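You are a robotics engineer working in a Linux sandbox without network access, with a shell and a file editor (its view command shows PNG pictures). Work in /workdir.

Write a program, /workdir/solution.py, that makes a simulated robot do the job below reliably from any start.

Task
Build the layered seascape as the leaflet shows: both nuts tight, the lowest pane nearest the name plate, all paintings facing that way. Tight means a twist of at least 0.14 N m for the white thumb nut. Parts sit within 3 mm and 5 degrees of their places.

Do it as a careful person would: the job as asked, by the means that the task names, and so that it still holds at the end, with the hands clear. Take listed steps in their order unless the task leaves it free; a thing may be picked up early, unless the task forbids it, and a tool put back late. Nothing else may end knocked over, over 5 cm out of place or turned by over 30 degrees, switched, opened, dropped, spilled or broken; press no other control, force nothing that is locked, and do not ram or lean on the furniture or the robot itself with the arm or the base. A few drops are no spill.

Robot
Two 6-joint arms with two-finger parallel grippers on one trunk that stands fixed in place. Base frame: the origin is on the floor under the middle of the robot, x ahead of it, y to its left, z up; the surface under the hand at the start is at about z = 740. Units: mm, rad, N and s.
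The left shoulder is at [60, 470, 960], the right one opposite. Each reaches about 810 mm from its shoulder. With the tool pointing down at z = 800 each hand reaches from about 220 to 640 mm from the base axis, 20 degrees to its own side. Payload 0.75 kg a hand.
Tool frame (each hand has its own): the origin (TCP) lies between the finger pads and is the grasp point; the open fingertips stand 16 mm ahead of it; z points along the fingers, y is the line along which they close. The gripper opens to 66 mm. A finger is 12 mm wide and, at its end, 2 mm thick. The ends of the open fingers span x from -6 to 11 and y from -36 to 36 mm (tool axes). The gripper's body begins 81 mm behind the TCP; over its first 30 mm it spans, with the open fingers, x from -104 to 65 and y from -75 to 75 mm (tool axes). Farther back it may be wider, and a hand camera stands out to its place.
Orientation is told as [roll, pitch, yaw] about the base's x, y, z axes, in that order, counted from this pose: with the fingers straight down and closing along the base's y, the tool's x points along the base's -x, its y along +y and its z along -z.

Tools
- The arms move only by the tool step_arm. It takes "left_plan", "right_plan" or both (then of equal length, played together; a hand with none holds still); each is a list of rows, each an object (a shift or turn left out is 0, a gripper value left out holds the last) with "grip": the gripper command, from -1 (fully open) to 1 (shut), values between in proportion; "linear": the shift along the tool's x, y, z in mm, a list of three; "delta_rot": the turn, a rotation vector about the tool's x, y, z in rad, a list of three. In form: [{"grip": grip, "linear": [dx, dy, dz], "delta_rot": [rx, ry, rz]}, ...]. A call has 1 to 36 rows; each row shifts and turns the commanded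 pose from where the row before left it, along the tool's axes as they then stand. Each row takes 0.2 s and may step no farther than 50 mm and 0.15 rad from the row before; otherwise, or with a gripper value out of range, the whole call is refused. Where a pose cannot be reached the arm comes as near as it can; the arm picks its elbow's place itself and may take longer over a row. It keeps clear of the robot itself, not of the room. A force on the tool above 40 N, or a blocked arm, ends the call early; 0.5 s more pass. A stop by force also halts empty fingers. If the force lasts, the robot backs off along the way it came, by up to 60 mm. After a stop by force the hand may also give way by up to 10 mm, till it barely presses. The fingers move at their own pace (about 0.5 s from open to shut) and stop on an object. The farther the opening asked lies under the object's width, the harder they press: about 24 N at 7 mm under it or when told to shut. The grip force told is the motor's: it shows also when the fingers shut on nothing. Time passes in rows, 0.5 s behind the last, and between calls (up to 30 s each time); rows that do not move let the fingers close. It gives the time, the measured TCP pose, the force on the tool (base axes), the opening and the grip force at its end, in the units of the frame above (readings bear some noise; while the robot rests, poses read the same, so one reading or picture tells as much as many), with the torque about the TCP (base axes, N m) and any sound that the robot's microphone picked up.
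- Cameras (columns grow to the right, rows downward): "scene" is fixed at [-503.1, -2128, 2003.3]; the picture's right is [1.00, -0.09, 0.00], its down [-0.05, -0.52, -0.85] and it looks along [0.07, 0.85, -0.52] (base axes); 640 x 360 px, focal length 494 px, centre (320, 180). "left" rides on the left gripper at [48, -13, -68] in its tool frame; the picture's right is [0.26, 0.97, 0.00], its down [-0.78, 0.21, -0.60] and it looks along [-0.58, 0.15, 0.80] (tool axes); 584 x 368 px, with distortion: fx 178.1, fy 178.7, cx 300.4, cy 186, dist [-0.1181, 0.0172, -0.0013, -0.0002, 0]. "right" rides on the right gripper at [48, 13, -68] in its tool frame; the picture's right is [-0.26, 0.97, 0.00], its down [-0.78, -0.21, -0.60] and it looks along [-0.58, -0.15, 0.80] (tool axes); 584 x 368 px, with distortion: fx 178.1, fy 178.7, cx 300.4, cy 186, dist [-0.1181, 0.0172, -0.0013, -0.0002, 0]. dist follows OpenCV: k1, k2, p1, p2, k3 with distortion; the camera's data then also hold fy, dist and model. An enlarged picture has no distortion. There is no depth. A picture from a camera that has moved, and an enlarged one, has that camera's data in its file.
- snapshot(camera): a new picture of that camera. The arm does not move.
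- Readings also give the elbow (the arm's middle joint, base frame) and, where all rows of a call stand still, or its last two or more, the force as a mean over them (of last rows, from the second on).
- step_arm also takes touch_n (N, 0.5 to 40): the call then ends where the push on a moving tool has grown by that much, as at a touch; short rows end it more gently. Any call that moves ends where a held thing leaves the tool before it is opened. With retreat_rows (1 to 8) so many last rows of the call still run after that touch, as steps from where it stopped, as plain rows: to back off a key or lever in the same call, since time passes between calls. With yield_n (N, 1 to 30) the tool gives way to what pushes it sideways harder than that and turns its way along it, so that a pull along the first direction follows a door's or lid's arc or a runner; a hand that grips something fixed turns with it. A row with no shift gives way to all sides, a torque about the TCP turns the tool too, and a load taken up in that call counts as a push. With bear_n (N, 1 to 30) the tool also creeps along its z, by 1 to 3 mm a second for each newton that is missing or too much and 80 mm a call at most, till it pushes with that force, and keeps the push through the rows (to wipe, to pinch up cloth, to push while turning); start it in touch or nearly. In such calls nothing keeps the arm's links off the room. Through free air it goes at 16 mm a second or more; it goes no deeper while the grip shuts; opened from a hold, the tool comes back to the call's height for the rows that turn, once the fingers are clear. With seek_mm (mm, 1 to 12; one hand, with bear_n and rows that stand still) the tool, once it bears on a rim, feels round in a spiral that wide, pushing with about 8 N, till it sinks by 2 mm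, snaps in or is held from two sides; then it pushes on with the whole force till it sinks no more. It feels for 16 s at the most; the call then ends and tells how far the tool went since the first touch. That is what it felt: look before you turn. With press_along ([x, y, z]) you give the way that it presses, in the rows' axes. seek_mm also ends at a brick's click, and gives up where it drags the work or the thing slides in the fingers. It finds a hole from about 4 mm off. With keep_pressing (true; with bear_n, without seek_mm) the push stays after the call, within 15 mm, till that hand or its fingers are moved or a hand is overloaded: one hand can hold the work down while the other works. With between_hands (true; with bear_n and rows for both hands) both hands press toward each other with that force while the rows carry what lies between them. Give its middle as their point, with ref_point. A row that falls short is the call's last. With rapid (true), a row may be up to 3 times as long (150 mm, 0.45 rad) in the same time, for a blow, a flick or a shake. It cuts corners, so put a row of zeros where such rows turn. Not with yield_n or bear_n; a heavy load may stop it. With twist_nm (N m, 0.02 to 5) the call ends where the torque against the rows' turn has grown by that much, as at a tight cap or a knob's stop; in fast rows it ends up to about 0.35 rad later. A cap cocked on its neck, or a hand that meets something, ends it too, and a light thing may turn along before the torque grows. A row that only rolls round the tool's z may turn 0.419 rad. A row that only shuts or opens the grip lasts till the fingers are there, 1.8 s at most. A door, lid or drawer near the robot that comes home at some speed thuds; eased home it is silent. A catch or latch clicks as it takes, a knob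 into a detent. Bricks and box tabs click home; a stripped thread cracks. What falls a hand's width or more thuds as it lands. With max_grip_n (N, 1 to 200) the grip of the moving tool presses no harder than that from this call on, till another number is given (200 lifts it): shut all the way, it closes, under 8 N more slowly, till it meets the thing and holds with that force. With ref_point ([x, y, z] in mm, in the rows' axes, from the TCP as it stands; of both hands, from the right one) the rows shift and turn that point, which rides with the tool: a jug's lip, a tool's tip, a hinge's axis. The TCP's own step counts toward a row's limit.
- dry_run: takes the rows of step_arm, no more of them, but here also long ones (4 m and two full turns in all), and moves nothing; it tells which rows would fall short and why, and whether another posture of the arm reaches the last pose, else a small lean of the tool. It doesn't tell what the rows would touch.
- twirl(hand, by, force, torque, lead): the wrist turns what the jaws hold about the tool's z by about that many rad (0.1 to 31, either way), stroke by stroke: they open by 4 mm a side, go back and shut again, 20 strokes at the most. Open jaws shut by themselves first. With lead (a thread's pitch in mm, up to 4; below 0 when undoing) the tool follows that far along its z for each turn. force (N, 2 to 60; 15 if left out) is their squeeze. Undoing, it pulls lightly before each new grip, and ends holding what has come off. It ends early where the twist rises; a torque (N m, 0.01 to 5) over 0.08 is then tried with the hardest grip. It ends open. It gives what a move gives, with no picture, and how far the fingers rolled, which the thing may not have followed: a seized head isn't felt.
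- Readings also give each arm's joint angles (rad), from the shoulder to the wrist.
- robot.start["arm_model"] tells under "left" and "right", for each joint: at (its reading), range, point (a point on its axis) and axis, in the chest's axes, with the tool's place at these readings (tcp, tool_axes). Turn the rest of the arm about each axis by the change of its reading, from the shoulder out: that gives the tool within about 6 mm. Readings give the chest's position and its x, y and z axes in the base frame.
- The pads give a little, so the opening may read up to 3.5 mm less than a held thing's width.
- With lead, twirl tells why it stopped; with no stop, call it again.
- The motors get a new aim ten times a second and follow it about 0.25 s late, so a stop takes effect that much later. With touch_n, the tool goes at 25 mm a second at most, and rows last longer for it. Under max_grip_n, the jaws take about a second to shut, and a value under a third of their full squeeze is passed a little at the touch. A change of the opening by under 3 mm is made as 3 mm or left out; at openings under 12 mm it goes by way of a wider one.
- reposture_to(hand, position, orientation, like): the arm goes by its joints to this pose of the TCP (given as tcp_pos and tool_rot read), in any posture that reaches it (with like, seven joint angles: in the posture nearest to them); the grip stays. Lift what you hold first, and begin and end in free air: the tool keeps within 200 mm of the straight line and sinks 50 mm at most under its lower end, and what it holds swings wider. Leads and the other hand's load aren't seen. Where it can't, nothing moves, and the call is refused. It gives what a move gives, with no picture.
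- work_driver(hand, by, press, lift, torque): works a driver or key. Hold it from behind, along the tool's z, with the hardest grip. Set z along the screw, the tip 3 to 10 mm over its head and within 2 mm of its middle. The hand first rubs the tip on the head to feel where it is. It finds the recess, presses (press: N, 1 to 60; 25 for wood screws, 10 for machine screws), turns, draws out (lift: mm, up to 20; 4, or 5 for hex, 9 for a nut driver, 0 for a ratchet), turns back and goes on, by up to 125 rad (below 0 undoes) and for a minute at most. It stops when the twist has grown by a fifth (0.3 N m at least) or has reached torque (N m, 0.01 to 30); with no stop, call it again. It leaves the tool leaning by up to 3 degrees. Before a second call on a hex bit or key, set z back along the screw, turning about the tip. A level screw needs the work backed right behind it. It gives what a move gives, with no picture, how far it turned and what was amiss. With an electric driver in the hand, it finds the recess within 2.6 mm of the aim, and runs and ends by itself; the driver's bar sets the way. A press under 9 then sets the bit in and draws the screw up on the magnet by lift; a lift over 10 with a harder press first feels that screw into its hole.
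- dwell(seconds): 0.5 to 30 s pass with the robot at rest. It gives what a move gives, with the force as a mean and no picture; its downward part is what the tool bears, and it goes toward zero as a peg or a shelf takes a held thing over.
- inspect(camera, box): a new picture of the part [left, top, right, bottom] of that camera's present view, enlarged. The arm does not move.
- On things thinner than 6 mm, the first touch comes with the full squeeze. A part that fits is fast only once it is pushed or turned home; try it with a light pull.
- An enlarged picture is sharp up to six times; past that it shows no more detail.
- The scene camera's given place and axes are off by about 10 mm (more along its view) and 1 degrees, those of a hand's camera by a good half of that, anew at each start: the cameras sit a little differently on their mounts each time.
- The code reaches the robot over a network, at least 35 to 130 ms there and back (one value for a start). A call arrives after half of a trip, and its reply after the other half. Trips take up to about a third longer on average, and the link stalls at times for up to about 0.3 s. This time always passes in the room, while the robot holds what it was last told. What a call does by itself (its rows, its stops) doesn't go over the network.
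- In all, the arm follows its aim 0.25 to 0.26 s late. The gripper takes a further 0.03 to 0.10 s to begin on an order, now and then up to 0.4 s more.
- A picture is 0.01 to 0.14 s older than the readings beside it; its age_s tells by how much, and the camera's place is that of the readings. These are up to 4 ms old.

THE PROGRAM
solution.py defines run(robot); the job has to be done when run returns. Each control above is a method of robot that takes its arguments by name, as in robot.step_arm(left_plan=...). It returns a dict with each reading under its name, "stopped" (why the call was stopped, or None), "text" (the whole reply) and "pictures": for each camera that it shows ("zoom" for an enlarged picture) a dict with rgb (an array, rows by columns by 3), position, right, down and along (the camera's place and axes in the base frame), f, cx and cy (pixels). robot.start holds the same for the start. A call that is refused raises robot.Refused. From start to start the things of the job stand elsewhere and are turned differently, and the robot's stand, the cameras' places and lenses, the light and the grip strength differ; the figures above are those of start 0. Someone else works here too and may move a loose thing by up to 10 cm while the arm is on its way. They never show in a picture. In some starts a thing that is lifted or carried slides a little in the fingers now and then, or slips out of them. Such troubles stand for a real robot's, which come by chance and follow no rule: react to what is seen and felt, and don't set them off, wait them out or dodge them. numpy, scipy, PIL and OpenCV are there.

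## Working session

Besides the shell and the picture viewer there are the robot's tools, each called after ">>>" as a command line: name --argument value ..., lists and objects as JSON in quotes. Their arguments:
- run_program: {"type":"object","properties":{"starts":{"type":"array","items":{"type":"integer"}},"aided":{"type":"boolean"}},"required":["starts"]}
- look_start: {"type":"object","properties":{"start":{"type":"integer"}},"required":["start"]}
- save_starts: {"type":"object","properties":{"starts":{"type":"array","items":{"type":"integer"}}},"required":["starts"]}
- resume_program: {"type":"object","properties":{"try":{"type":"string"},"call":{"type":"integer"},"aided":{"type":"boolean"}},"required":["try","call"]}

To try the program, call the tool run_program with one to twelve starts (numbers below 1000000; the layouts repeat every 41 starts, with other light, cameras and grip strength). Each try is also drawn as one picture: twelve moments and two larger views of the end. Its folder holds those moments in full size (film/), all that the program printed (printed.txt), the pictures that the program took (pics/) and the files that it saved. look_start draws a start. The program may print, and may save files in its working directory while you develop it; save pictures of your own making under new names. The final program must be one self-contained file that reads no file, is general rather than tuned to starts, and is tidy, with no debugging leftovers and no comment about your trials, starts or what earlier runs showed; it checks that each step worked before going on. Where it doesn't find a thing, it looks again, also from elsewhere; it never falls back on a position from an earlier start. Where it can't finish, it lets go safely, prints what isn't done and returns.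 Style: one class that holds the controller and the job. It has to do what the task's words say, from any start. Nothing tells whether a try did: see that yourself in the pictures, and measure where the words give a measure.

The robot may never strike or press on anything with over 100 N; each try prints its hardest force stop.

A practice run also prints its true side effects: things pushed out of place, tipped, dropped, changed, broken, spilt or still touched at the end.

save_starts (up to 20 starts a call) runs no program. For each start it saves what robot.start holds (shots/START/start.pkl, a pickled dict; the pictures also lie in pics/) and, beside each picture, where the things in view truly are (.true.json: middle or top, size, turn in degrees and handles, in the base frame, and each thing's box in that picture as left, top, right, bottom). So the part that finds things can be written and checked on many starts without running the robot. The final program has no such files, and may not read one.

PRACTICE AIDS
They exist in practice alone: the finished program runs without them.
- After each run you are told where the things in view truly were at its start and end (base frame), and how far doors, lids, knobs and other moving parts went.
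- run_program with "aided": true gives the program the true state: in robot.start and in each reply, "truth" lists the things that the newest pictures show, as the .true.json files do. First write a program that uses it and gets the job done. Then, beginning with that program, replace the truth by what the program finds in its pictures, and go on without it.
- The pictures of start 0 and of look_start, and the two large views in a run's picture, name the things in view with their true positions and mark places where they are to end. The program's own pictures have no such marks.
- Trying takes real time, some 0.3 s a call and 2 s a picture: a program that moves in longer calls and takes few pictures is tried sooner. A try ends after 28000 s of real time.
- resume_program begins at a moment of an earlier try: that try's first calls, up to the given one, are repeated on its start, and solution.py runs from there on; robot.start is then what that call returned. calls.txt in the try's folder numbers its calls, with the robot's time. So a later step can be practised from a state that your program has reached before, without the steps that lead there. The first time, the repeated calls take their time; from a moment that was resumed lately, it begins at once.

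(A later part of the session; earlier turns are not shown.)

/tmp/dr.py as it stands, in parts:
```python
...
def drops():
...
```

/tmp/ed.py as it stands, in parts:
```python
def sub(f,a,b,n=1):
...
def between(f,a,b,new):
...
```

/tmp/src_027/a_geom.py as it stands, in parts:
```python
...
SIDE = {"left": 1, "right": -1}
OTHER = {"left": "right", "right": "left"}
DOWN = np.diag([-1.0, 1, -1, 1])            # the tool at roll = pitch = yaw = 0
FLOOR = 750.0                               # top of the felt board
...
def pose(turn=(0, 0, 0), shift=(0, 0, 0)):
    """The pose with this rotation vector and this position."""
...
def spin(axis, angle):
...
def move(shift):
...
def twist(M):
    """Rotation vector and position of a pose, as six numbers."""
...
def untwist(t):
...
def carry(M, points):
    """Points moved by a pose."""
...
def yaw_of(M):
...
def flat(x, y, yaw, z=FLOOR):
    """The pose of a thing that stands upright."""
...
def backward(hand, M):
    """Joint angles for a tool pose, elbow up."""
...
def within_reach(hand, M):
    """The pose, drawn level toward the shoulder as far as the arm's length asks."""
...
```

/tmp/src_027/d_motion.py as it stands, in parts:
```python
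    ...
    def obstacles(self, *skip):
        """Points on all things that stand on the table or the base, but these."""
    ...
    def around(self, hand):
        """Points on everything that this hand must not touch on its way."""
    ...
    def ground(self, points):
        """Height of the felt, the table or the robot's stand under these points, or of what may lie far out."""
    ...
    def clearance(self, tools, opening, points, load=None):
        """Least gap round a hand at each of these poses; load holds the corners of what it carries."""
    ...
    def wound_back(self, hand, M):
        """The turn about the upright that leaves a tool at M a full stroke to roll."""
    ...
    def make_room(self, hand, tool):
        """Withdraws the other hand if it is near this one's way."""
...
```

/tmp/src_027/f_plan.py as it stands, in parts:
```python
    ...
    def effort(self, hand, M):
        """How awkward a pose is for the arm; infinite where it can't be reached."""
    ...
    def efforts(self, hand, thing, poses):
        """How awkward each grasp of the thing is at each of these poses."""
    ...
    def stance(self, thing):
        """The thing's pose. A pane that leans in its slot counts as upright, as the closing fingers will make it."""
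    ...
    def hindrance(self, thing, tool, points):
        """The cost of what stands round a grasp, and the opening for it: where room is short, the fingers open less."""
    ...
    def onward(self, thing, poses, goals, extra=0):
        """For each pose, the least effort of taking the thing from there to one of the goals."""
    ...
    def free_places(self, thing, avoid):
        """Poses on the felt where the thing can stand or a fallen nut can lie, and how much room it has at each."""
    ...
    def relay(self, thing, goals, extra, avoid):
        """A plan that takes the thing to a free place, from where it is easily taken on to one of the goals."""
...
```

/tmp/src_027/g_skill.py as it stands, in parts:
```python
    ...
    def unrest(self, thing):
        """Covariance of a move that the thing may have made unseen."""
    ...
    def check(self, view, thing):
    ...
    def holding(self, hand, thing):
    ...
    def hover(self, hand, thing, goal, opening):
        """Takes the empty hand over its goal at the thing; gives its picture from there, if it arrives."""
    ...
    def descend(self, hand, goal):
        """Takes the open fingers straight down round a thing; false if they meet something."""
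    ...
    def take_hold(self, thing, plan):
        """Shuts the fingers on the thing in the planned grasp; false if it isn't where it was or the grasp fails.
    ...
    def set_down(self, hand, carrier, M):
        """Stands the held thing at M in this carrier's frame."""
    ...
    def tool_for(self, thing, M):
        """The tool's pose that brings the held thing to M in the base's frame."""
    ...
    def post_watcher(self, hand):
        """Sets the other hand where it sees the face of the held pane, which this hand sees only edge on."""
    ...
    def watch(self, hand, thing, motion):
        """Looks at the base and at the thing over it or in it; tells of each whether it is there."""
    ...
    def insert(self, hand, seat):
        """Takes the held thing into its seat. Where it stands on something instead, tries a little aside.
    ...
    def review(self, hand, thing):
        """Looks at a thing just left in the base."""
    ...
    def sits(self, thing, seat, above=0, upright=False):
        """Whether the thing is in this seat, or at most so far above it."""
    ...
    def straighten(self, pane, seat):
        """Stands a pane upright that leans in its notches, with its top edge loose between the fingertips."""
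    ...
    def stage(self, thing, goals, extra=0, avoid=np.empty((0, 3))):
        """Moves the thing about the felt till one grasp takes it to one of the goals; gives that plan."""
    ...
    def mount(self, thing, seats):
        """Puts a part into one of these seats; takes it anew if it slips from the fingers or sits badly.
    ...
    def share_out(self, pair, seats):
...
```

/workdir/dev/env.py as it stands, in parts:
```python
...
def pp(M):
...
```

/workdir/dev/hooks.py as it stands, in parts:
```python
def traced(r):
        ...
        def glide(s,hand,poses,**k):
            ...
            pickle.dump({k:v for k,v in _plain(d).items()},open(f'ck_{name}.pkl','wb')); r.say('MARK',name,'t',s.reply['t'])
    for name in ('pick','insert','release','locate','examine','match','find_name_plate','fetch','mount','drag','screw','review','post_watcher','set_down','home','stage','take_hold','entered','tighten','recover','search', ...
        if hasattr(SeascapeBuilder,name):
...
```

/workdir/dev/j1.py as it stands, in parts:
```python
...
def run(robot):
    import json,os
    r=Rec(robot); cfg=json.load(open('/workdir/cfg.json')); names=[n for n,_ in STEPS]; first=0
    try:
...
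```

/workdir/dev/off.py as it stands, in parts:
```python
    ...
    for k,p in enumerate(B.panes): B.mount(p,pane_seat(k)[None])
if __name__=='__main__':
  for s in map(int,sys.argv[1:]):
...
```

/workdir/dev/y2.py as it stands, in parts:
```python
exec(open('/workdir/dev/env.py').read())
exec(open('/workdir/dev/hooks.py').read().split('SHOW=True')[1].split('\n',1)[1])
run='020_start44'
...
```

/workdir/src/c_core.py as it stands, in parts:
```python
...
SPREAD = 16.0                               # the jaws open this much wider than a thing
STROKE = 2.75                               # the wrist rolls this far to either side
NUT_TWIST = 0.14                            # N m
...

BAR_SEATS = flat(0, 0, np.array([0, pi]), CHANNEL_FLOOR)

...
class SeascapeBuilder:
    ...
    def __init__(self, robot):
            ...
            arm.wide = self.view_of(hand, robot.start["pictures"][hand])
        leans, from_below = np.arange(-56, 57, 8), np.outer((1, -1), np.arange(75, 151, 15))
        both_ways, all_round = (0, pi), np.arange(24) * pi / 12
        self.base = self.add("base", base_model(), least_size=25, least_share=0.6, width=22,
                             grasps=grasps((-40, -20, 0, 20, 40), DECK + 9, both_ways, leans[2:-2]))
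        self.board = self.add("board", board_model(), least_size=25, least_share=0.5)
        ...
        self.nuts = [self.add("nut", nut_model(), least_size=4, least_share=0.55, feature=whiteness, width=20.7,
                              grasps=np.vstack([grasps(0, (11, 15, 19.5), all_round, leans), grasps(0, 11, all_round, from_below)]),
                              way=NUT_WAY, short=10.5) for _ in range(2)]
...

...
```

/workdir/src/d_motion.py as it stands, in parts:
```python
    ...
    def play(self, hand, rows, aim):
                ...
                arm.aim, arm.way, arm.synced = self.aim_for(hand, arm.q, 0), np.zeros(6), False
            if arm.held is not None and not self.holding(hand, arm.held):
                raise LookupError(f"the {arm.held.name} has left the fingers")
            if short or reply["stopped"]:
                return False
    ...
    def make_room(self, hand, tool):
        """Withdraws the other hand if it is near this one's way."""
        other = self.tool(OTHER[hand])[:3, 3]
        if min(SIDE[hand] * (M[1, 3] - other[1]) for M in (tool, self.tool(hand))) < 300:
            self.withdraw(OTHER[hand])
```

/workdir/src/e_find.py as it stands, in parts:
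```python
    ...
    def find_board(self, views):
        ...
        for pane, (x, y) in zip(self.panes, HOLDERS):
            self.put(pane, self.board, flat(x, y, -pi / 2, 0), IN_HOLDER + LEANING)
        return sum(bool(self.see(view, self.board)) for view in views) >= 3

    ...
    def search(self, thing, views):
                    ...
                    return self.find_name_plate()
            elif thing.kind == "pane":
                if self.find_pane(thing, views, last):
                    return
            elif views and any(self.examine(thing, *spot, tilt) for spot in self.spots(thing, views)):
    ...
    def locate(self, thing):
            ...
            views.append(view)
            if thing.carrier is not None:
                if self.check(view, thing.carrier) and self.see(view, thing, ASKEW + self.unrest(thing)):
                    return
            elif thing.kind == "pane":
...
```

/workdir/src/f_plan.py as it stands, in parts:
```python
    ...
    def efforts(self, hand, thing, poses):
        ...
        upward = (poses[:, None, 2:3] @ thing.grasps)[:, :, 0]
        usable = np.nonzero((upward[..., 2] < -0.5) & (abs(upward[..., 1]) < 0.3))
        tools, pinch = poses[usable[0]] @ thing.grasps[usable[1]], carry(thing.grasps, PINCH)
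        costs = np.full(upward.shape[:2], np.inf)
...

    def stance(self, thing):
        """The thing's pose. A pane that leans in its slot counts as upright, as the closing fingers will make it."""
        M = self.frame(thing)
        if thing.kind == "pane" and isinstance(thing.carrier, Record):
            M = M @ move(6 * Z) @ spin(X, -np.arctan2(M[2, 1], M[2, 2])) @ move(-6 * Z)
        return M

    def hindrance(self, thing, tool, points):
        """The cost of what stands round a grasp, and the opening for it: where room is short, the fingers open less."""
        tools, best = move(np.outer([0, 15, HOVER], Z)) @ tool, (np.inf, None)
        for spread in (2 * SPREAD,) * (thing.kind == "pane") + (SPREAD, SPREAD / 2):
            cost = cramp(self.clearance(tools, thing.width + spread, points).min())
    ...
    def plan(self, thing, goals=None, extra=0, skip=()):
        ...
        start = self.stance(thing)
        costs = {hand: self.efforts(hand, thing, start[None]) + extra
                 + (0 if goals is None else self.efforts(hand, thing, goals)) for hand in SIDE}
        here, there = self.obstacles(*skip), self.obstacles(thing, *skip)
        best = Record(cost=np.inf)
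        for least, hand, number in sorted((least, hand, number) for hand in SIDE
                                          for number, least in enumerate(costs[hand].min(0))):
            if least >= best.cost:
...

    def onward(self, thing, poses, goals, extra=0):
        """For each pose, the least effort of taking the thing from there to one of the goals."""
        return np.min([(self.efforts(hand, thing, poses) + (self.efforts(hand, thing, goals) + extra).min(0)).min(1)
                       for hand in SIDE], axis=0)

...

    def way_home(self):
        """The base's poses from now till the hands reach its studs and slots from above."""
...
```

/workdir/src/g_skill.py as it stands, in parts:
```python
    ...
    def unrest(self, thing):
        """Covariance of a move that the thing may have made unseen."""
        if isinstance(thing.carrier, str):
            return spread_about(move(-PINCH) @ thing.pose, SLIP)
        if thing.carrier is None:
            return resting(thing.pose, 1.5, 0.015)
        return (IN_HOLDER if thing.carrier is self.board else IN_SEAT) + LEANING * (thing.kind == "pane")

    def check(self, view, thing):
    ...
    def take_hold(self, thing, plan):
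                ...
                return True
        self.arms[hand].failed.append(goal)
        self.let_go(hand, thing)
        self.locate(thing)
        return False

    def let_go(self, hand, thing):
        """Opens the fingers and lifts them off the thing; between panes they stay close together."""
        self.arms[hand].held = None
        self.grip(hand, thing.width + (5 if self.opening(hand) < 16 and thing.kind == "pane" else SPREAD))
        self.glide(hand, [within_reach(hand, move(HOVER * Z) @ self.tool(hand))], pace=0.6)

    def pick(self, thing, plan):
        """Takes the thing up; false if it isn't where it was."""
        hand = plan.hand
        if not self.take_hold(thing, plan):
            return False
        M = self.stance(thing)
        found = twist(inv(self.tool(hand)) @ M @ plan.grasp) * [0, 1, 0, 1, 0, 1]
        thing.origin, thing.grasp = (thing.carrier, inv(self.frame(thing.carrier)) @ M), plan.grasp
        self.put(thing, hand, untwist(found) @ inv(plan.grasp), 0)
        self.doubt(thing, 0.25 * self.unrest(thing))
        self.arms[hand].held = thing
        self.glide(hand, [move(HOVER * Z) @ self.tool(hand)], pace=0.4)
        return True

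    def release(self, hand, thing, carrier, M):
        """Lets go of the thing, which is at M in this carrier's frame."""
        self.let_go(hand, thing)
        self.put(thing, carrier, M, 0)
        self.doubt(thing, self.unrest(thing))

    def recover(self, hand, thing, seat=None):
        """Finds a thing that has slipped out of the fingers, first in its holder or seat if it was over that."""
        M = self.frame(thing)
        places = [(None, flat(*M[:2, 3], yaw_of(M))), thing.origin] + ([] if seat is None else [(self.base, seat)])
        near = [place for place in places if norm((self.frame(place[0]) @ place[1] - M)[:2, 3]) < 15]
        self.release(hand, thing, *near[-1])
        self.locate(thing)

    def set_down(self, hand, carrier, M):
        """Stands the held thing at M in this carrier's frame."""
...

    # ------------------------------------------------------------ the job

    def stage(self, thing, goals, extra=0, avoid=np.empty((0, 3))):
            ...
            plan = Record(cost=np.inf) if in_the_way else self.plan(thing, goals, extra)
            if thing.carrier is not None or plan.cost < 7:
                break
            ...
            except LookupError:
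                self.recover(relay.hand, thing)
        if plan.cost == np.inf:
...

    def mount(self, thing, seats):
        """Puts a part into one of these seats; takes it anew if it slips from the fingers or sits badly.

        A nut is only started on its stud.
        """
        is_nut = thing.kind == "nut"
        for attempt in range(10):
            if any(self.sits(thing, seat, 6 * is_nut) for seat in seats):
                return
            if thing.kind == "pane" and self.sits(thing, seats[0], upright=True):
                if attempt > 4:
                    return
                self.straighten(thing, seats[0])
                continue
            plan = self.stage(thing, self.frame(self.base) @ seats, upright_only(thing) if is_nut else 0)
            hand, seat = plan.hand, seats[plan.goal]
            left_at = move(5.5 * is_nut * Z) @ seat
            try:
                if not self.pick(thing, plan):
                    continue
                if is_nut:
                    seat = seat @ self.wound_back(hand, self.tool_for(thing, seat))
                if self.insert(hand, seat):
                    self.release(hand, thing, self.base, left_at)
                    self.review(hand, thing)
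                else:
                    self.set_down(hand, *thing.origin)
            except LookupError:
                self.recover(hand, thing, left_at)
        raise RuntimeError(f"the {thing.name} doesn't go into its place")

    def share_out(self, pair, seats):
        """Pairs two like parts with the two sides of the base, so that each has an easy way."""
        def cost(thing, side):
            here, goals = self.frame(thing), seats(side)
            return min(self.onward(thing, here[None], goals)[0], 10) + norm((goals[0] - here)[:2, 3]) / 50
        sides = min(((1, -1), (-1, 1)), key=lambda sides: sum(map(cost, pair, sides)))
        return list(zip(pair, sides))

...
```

```bash
cd /workdir && cat > /tmp/e5.py <<'EOF'
exec(open('/tmp/ed.py').read())
S='src/b_shapes.py'; C='src/c_core.py'; D='src/d_motion.py'; E='src/e_find.py'; F='src/f_plan.py'; G='src/g_skill.py'
sub(F,'''        usable = np.nonzero((upward[..., 2] < -0.5) & (abs(upward[..., 1]) < 0.3))
''','''        steep, level = (0.5, 0.3) if thing.kind == "nut" else (0.3, 1)
        usable = np.nonzero((upward[..., 2] < -steep) & (abs(upward[..., 1]) < level))
''')
between(F,'    def stance(','    def hindrance(','''    def stance(self, thing):
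        """The thing's pose, not below the ground. A pane that leans in its slot counts as upright."""
        M = self.frame(thing)
        if thing.kind == "pane" and isinstance(thing.carrier, Record):
            return M @ move(6 * Z) @ spin(X, -np.arctan2(M[2, 1], M[2, 2])) @ move(-6 * Z)
        if thing.kind == "pane":
            corners = carry(M, thing.shape.corners)
            return move((np.minimum(self.ground(corners), FLOOR) - corners[:, 2]).max(initial=0) * Z) @ M
        return M

''')
sub(F,'''        costs = {hand: self.efforts(hand, thing, start[None]) + extra
                 + (0 if goals is None else self.efforts(hand, thing, goals)) for hand in SIDE}
        here, there = self.obstacles(*skip), self.obstacles(thing, *skip)
        best = Record(cost=np.inf)
        for least, hand, number in sorted((least, hand, number) for hand in SIDE
''','''        costs = {hand: self.efforts(hand, thing, start[None]) + extra
                 + (0 if goals is None else self.efforts(hand, thing, goals)) for hand in SIDE if hand != thing.carrier}
        here = self.around(OTHER[thing.carrier]) if isinstance(thing.carrier, str) else self.obstacles(*skip)
        there, best = self.obstacles(thing, *skip), Record(cost=np.inf)
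        for least, hand, number in sorted((least, hand, number) for hand in costs
''')
sub(F,'''    def way_home(self):''','''    def scoop_way(self, pane, grasp, slope):
        """Tool poses that slip the lower finger under a lying pane's side and raise that, till the jaws can shut.

        The pane turns about its other side; the closing finger brings it the last bit of the way to this slope.
        """
        M = self.stance(pane)
        side = 60 * np.sign(grasp[0, 3]) * X
        rise = max(slope - np.arcsin(M[2, :3] @ side / 60), 0)
        angles = np.r_[np.linspace(0, max(rise - 0.19, 0), 5), rise] * np.sign(side[0] * M[2, 1])
        raised = M @ move(-side) @ spin(Z, angles) @ move(side)
        edge = np.vstack([carry(M, 1.4 * side), carry(raised[:-1], side)])
        return move(edge - edge[-1]) @ raised[-1] @ grasp

    def plan_scoop(self, pane, seat):
        """The best hand, grasp and slope to take up a lying pane, and where to offer it to the other hand."""
        x, y, z, yaw, tilt = (a.ravel() for a in np.meshgrid((330, 380), (-50, 0, 50), (930, 980),
                                                             radians((-120, -90, -60, 60, 90, 120)), (-0.5, 0, 0.5)))
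        meetings, options = flat(x, y, yaw, z) @ spin(Y, tilt), []
        for hand in SIDE:
            taking = self.onward(pane, meetings, seat[None], hands=[OTHER[hand]])
            for grasp in side_grasps(pane.shape.corners[:, 2].max()):
                later = taking + self.effort(hand, meetings @ grasp) + np.maximum(1000 - (meetings @ grasp @ move(-200 * Z))[:, 2, 3], 0) / 50
                off_centre = abs(carry(grasp, PINCH) - pane.shape.middle) @ (0.5, 0, 0.03)
                for slope in radians((38, 48, 58)) if later.min() < np.inf else ():
                    way = self.scoop_way(pane, grasp, slope)
                    cost = self.effort(hand, way).max() + later.min() + off_centre + 3 * slope
                    options.append(Record(cost=cost, hand=hand, grasp=grasp, slope=slope, way=way, meeting=meetings[later.argmin()]))
        points, best = self.obstacles(pane), Record(cost=np.inf)
        for option in sorted(options, key=lambda option: option.cost):
            if option.cost < best.cost:
                gap = self.clearance(np.vstack([move([HOVER * Z]) @ option.way[0], option.way]), SCOOP_OPENING, points).min()
                option.cost += cramp(gap) if gap > 2.5 else np.inf
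                best = min(best, option, key=lambda option: option.cost)
        return best

    def way_home(self):''')
sub(F,'''    def onward(self, thing, poses, goals, extra=0):''','''    def onward(self, thing, poses, goals, extra=0, hands=SIDE):''')
sub(F,'''.min(0)).min(1)
                       for hand in SIDE], axis=0)''','''.min(0)).min(1)
                       for hand in hands], axis=0)''')
sub(C,'''STROKE = 2.75''','''SCOOP_OPENING = 50.0                        # of the jaws, as one finger slips under a lying pane
STROKE = 2.75''')
sub(D,'''            if arm.held is not None and not self.holding(hand, arm.held):
                raise LookupError(f"the {arm.held.name} has left the fingers")
''','''            for name, each in self.arms.items():
                if each.held is not None and not self.holding(name, each.held):
                    raise LookupError(f"the {each.held.name} has left the fingers")
''')
sub(D,'''        """Withdraws the other hand if it is near this one's way."""
        other = self.tool(OTHER[hand])[:3, 3]
        if min(SIDE[hand] * (M[1, 3] - other[1]) for M in (tool, self.tool(hand))) < 300:''','''        """Withdraws the other hand if it is empty and near this one's way."""
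        gap = min(SIDE[hand] * (M - self.tool(OTHER[hand]))[1, 3] for M in (tool, self.tool(hand)))
        if gap < 300 and self.arms[OTHER[hand]].held is None:''')
sub(G,'''        if thing.carrier is not None:
            self.see(view, thing.carrier)
        return view''','''        if isinstance(thing.carrier, Record):
            self.see(view, thing.carrier)
        return view''')
sub(G,'''        if thing.kind == "pane":
            self.locate(thing)
        view = None''','''        if isinstance(thing.carrier, str):
            self.post_watcher(thing.carrier)
            self.watch(thing.carrier, thing, self.unrest(thing) + ASKEW)
        elif thing.kind == "pane":
            self.locate(thing)
        view = None''')
between(G,'''        self.arms[hand].failed.append(goal)
        self.let_go(hand, thing)''','''    def set_down(''','''        self.arms[hand].failed.append(goal)
        self.let_go(hand, thing)
        if not isinstance(thing.carrier, str):
            self.miss(thing)
        return False

    def miss(self, thing):
        """Looks for a thing that may have been pushed or fallen; a pane no longer counts as standing in its slot."""
        if thing.kind == "pane":
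            self.put(thing, None, self.frame(thing), ASKEW)
        self.locate(thing)

    def let_go(self, hand, thing):
        """Opens the fingers and takes them off the thing: upward, or backward if the hand lies on its side.

        Between panes they stay close together.
        """
        self.arms[hand].held = None
        self.grip(hand, thing.width + (5 if self.opening(hand) < 16 and thing.kind == "pane" else SPREAD))
        tool = self.tool(hand)
        away = -tool[:3, 2] if abs(tool[2, 1]) > 0.5 or isinstance(thing.carrier, str) and thing.carrier != hand and tool[2, 2] > -0.55 else Z
        self.glide(hand, [within_reach(hand, move(HOVER * away) @ tool)], pace=0.6)

    def pick(self, thing, plan):
        """Takes the thing up, or out of the other hand; false if it isn't where it was."""
        hand, carrier = plan.hand, thing.carrier
        if not self.take_hold(thing, plan):
            return False
        M = self.stance(thing)
        found = twist(inv(self.tool(hand)) @ M @ plan.grasp) * [0, 1, 0, 1, 0, 1]
        if thing.kind != "pane" or carrier is self.board:
            thing.origin = carrier, inv(self.frame(carrier)) @ M
        thing.grasp = plan.grasp
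        self.put(thing, hand, untwist(found) @ inv(plan.grasp), 0)
        self.doubt(thing, 0.25 * self.unrest(thing))
        self.arms[hand].held = thing
        if isinstance(carrier, str):
            self.let_go(carrier, thing)
        else:
            self.glide(hand, [move(HOVER * Z) @ self.tool(hand)], pace=0.4)
        return True

    def release(self, hand, thing, carrier, M):
        """Lets go of the thing, which is at M in this carrier's frame."""
        self.let_go(hand, thing)
        self.put(thing, carrier, M, 0)
        self.doubt(thing, self.unrest(thing))

    def recover(self, thing, seat=None):
        """Finds a thing that has slipped out of the fingers, first in its holder or seat if it was over that."""
        M = self.frame(thing)
        places = [(None, flat(*M[:2, 3], yaw_of(M))), thing.origin] + ([] if seat is None else [(self.base, seat)])
        near = [place for place in places if norm((self.frame(place[0]) @ place[1] - M)[:2, 3]) < 15]
        self.release(thing.carrier, thing, *near[-1])
        self.miss(thing)

''')
sub(G,'''    # ------------------------------------------------------------ the job
''','''    def turn_over(self, thing):
        """Takes a rail or the bar that lies on its side or back to a free place, and lets it roll on to the next face."""
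        M, usual = self.frame(thing), (thing.grasps, thing.width)
        quarters = round(np.arctan2(M[2, 1], M[2, 2]) / (pi / 2))
        rest = lying(thing.shape, quarters)
        _, thing.width, height = np.ptp(carry(rest, thing.shape.corners), axis=0)
        thing.grasps = inv(rest) @ grasps((-55, -33, -11, 11, 33, 55), height - 5, (0, pi), LEANS)
        tilted = lying(thing.shape, 0.38 * quarters) if abs(quarters) == 1 else move(22 * Z) @ lying(thing.shape, 0.62 * quarters)
        places, room = self.free_places(thing, np.empty((0, 3)))
        try:
            plan = self.plan(thing, places @ tilted, (60 / room[:, None]) ** 2)
            if plan.cost == np.inf:
                raise RuntimeError(f"no hand can turn the {thing.name} over")
            if self.pick(thing, plan):
                self.set_down(plan.hand, None, places[plan.goal] @ tilted)
        finally:
            thing.grasps, thing.width = usual

    def scoop(self, pane, seat):
        """Takes up a lying pane by its side and holds it upright for the other hand."""
        plan = self.plan_scoop(pane, self.frame(self.base) @ seat)
        if plan.cost == np.inf:
            raise RuntimeError(f"no finger gets under the {pane.name}")
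        hand = plan.hand
        view = self.hover(hand, pane, plan.way[0], SCOOP_OPENING)
        if view is not None:
            self.see(view, self.board)
            self.check(view, pane)
            way = self.scoop_way(pane, plan.grasp, plan.slope)
            if self.descend(hand, way[0]) and self.glide(hand, way[1:], pace=0.2, free=False):
                self.grip(hand, 0)
        if not self.holding(hand, pane):
            self.arms[hand].failed.append(plan.way[1])
            self.let_go(hand, pane)
            return self.locate(pane)
        self.put(pane, hand, inv(plan.grasp), 0)
        self.doubt(pane, 4 * self.unrest(pane))
        self.arms[hand].held = pane
        self.glide(hand, [within_reach(hand, move(HOVER * Z) @ self.tool(hand))], pace=0.4)
        self.make_room(hand, plan.meeting @ plan.grasp)
        self.travel(hand, plan.meeting @ plan.grasp)

    # ------------------------------------------------------------ the job
''')
sub(G,'''            if thing.carrier is not None or plan.cost < 7:''','''            if thing.carrier is not None or thing.kind == "pane" or plan.cost < 7:''')
sub(G,'self.recover(relay.hand, thing)','self.recover(thing)')
between(G,'    def mount(','    def share_out(','''    def mount(self, thing, seats):
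        """Puts a part into one of these seats; takes it anew if it slips from the fingers, has fallen or sits badly.

        A nut is only started on its stud.
        """
        is_nut = thing.kind == "nut"
        for attempt in range(12):
            if any(self.sits(thing, seat, 6 * is_nut, upright=attempt > 6) for seat in seats):
                return
            fallen, left_at = thing.carrier is None and self.frame(thing)[2, 2] < 0.72, None
            try:
                if thing.kind == "pane" and self.sits(thing, seats[0], upright=True):
                    self.straighten(thing, seats[0])
                elif fallen and thing.kind == "pane":
                    self.scoop(thing, seats[0])
                elif fallen and not is_nut:
                    self.turn_over(thing)
                else:
                    plan = self.stage(thing, self.frame(self.base) @ seats, upright_only(thing) if is_nut else 0)
                    left_at = move(5.5 * is_nut * Z) @ seats[plan.goal]
                    if self.pick(thing, plan):
                        self.place(plan.hand, seats[plan.goal], left_at)
            except LookupError:
                self.recover(thing, left_at)
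        raise RuntimeError(f"the {thing.name} doesn't go into its place")

    def place(self, hand, seat, left_at):
        """Leaves the held thing in its seat, or else where it came from."""
        thing = self.arms[hand].held
        if thing.kind == "nut":
            seat = seat @ self.wound_back(hand, self.tool_for(thing, seat))
        if self.insert(hand, seat):
            self.release(hand, thing, self.base, left_at)
            self.review(hand, thing)
        else:
            self.set_down(hand, *thing.origin)

''')
sub(C,'''        leans, from_below = np.arange(-56, 57, 8), np.outer((1, -1), np.arange(75, 151, 15))
''','''        from_below = np.outer((1, -1), np.arange(75, 151, 15))
''')
s=open('/workdir/'+C).read().replace('both_ways, leans','both_ways, LEANS').replace('all_round, leans','all_round, LEANS'); open('/workdir/'+C,'w').write(s)
sub(C,'''BAR_SEATS =''','''LEANS = np.arange(-56, 57, 8)               # of the tool in a grasp, in degrees

BAR_SEATS =''')
sub(E,'''            self.put(pane, self.board, flat(x, y, -pi / 2, 0), IN_HOLDER + LEANING)
''','''            pane.origin = self.board, flat(x, y, -pi / 2, 0)
            self.put(pane, *pane.origin, IN_HOLDER + LEANING)
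''')
sub('dev/hooks.py',"'right_up','descend')","'scoop','shove','find_pane','place','descend')")
EOF
python3 /tmp/e5.py; cat > /tmp/t6.py <<'EOF'
exec(open('/tmp/dr.py').read().split("if __name__")[0])
out=[]
for s,B,p,last,T,V in drops():
    p.pose=None; p.carrier=None; k=B.panes.index(p); ok=B.find_pane(p,V,B.frame(B.board)@flat(*HOLDERS[k],-pi/2,0)); t=T[0]
    if not ok: continue
    for q in B.things:
        if q.kind in('bar','rail','nut') and not (s,p.name[:4]) in((165,'boat'),(169,'wave')): q.pose=None
    B.base.pose=flat(430,15,0); t0=time.time(); seat=B.base.pose@pane_seat(k)
    if B.frame(p)[2,2]>.72:
        P=B.plan(p,seat[None]); print(s,p.name,t['tilt'],'plan',P.cost<1e9 and (P.hand,round(P.cost,1),P.opening,pp(P.grasp@DOWN))); continue
    P=B.plan_scoop(p,seat)
    print(s,p.name,t['centre'],t['tilt'],f'{time.time()-t0:.1f}s',P.cost<1e9 and (P.hand,round(float(P.cost),1),carry(P.grasp,PINCH),P.grasp[:3,2],round(degrees(P.slope)),pp(P.meeting),'gaps',B.clearance(P.way,50,B.obstacles(p)),backward(P.hand,P.way[1]),backward(P.hand,P.meeting@P.grasp)))
EOF
OMP_NUM_THREADS=1 python3 /tmp/t6.py
```

```text
165 wave pane [558.0, -252.0, 759.0] 101 0.7s ('right', 27.6, array([46.46,  0.  ,  7.56]), array([-0.91,  0.  ,  0.42]), 38, '(330.0,-50.0,980.0|-22.5,-22.5,-88.0)', 'gaps', array([ 5.17,  5.02,  8.98, 13.29, 24.65, 36.05]), array([ 0.09,  0.7 ,  1.83,  1.48,  0.76, -0.86]), array([ 0.57,  0.19,  2.19,  1.97,  1.14, -2.45]))
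165 boat pane [512.0, 224.0, 775.0] 93 1.8s ('left', 33.0, array([-54.46,   0.  ,  52.56]), array([ 0.91, -0.  ,  0.42]), 48, '(330.0,-50.0,930.0|22.5,22.5,-88.0)', 'gaps', array([ 4.71,  5.35, 20.59, 21.44, 20.39, 19.75]), array([ 0.21,  0.59,  1.98,  1.69,  0.51, -1.08]), array([ 0.82,  0.39,  1.9 ,  2.13,  0.94, -2.45]))
166 lighthouse pane [534.0, 311.0, 764.0] 90 0.9s ('left', 29.0, array([-49.,   0.,  61.]), array([ 1., -0., -0.]), 38, '(330.0,-50.0,980.0|0.0,0.0,-90.0)', 'gaps', array([ 4.13,  4.11, 10.68, 14.35, 14.47, 14.58]), array([-0.09,  0.86,  1.47,  1.01,  1.18, -0.7 ]), array([ 0.77,  0.29,  1.96,  2.11,  1.  , -2.41]))
166 hill pane [627.0, -255.0, 759.0] 97 0.7s ('right', 30.3, array([49.,  0.,  7.]), array([-1.,  0., -0.]), 38, '(330.0,50.0,980.0|0.0,0.0,-90.0)', 'gaps', array([ 5.06,  4.68, 14.01, 20.29, 25.49, 37.05]), array([ 0.02,  0.99,  1.2 ,  0.99,  1.24, -0.42]), array([ 0.77,  0.41,  1.99,  2.19,  1.08, -2.56]))
167 sunset pane [664.0, 330.0, 752.0] 90 1.0s False
169 wave pane 17 plan ('right', np.float64(0.3), 37.0, '(5.4,0.0,70.8|0.0,16.0,0.0)')
169 boat pane [510.0, 289.0, 764.0] 90 0.8s ('left', 27.9, array([-49.,   0.,  43.]), array([ 1., -0., -0.]), 38, '(330.0,-50.0,980.0|0.0,0.0,-90.0)', 'gaps', array([ 4.97,  4.85, 18.71, 19.  , 24.51, 27.03]), array([-0.06,  0.76,  1.69,  1.1 ,  1.09,  2.34]), array([0.77, 0.34, 1.98, 2.15, 1.03, 0.66]))
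170 lighthouse pane 4 plan ('left', np.float64(1.7), 37.0, '(-6.4,0.0,94.0|-37.4,0.0,176.1)')
170 hill pane 0 plan ('right', np.float64(1.5), 37.0, '(8.1,0.0,104.0|0.0,40.0,0.0)')
171 sunset pane [702.0, 326.0, 759.0] 96 0.6s ('left', 32.3, array([-49.,   0.,  13.]), array([ 0.91, -0.  ,  0.42]), 38, '(330.0,-50.0,980.0|22.5,22.5,-88.0)', 'gaps', array([ 4.27,  4.35, 12.35, 17.68, 26.06, 35.6 ]), array([-0.08,  0.96,  1.27,  1.21,  0.91,  2.52]), array([0.79, 0.35, 1.94, 2.11, 0.95, 0.71]))
```

```bash
cd /workdir; ls; cat cfg.json; wc -l src/*.py; ls runs | tail -30
```

```text
cfg.json
dev
fallback_027.py
mk.sh
mont.py
pics
runs
shots
solution.py
src
start0
tab.py
{"to":"sunset"}
   182 src/a_geom.py
   425 src/b_shapes.py
   326 src/c_core.py
   224 src/d_motion.py
   214 src/e_find.py
   163 src/f_plan.py
   558 src/g_skill.py
     4 src/z_run.py
  2096 total
024_start133
024_start137
024_start141
024_start142
024_start147
024_start153
024_start161
024_start162
025_start164
025_start165
025_start166
025_start167
025_start168
025_start169
025_start170
025_start171
026_start174
026_start178
026_start182
026_start186
026_start188
026_start190
026_start196
026_start199
026_start203
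026_start205
026_start207
026_start209
027_start212
027_start218
```

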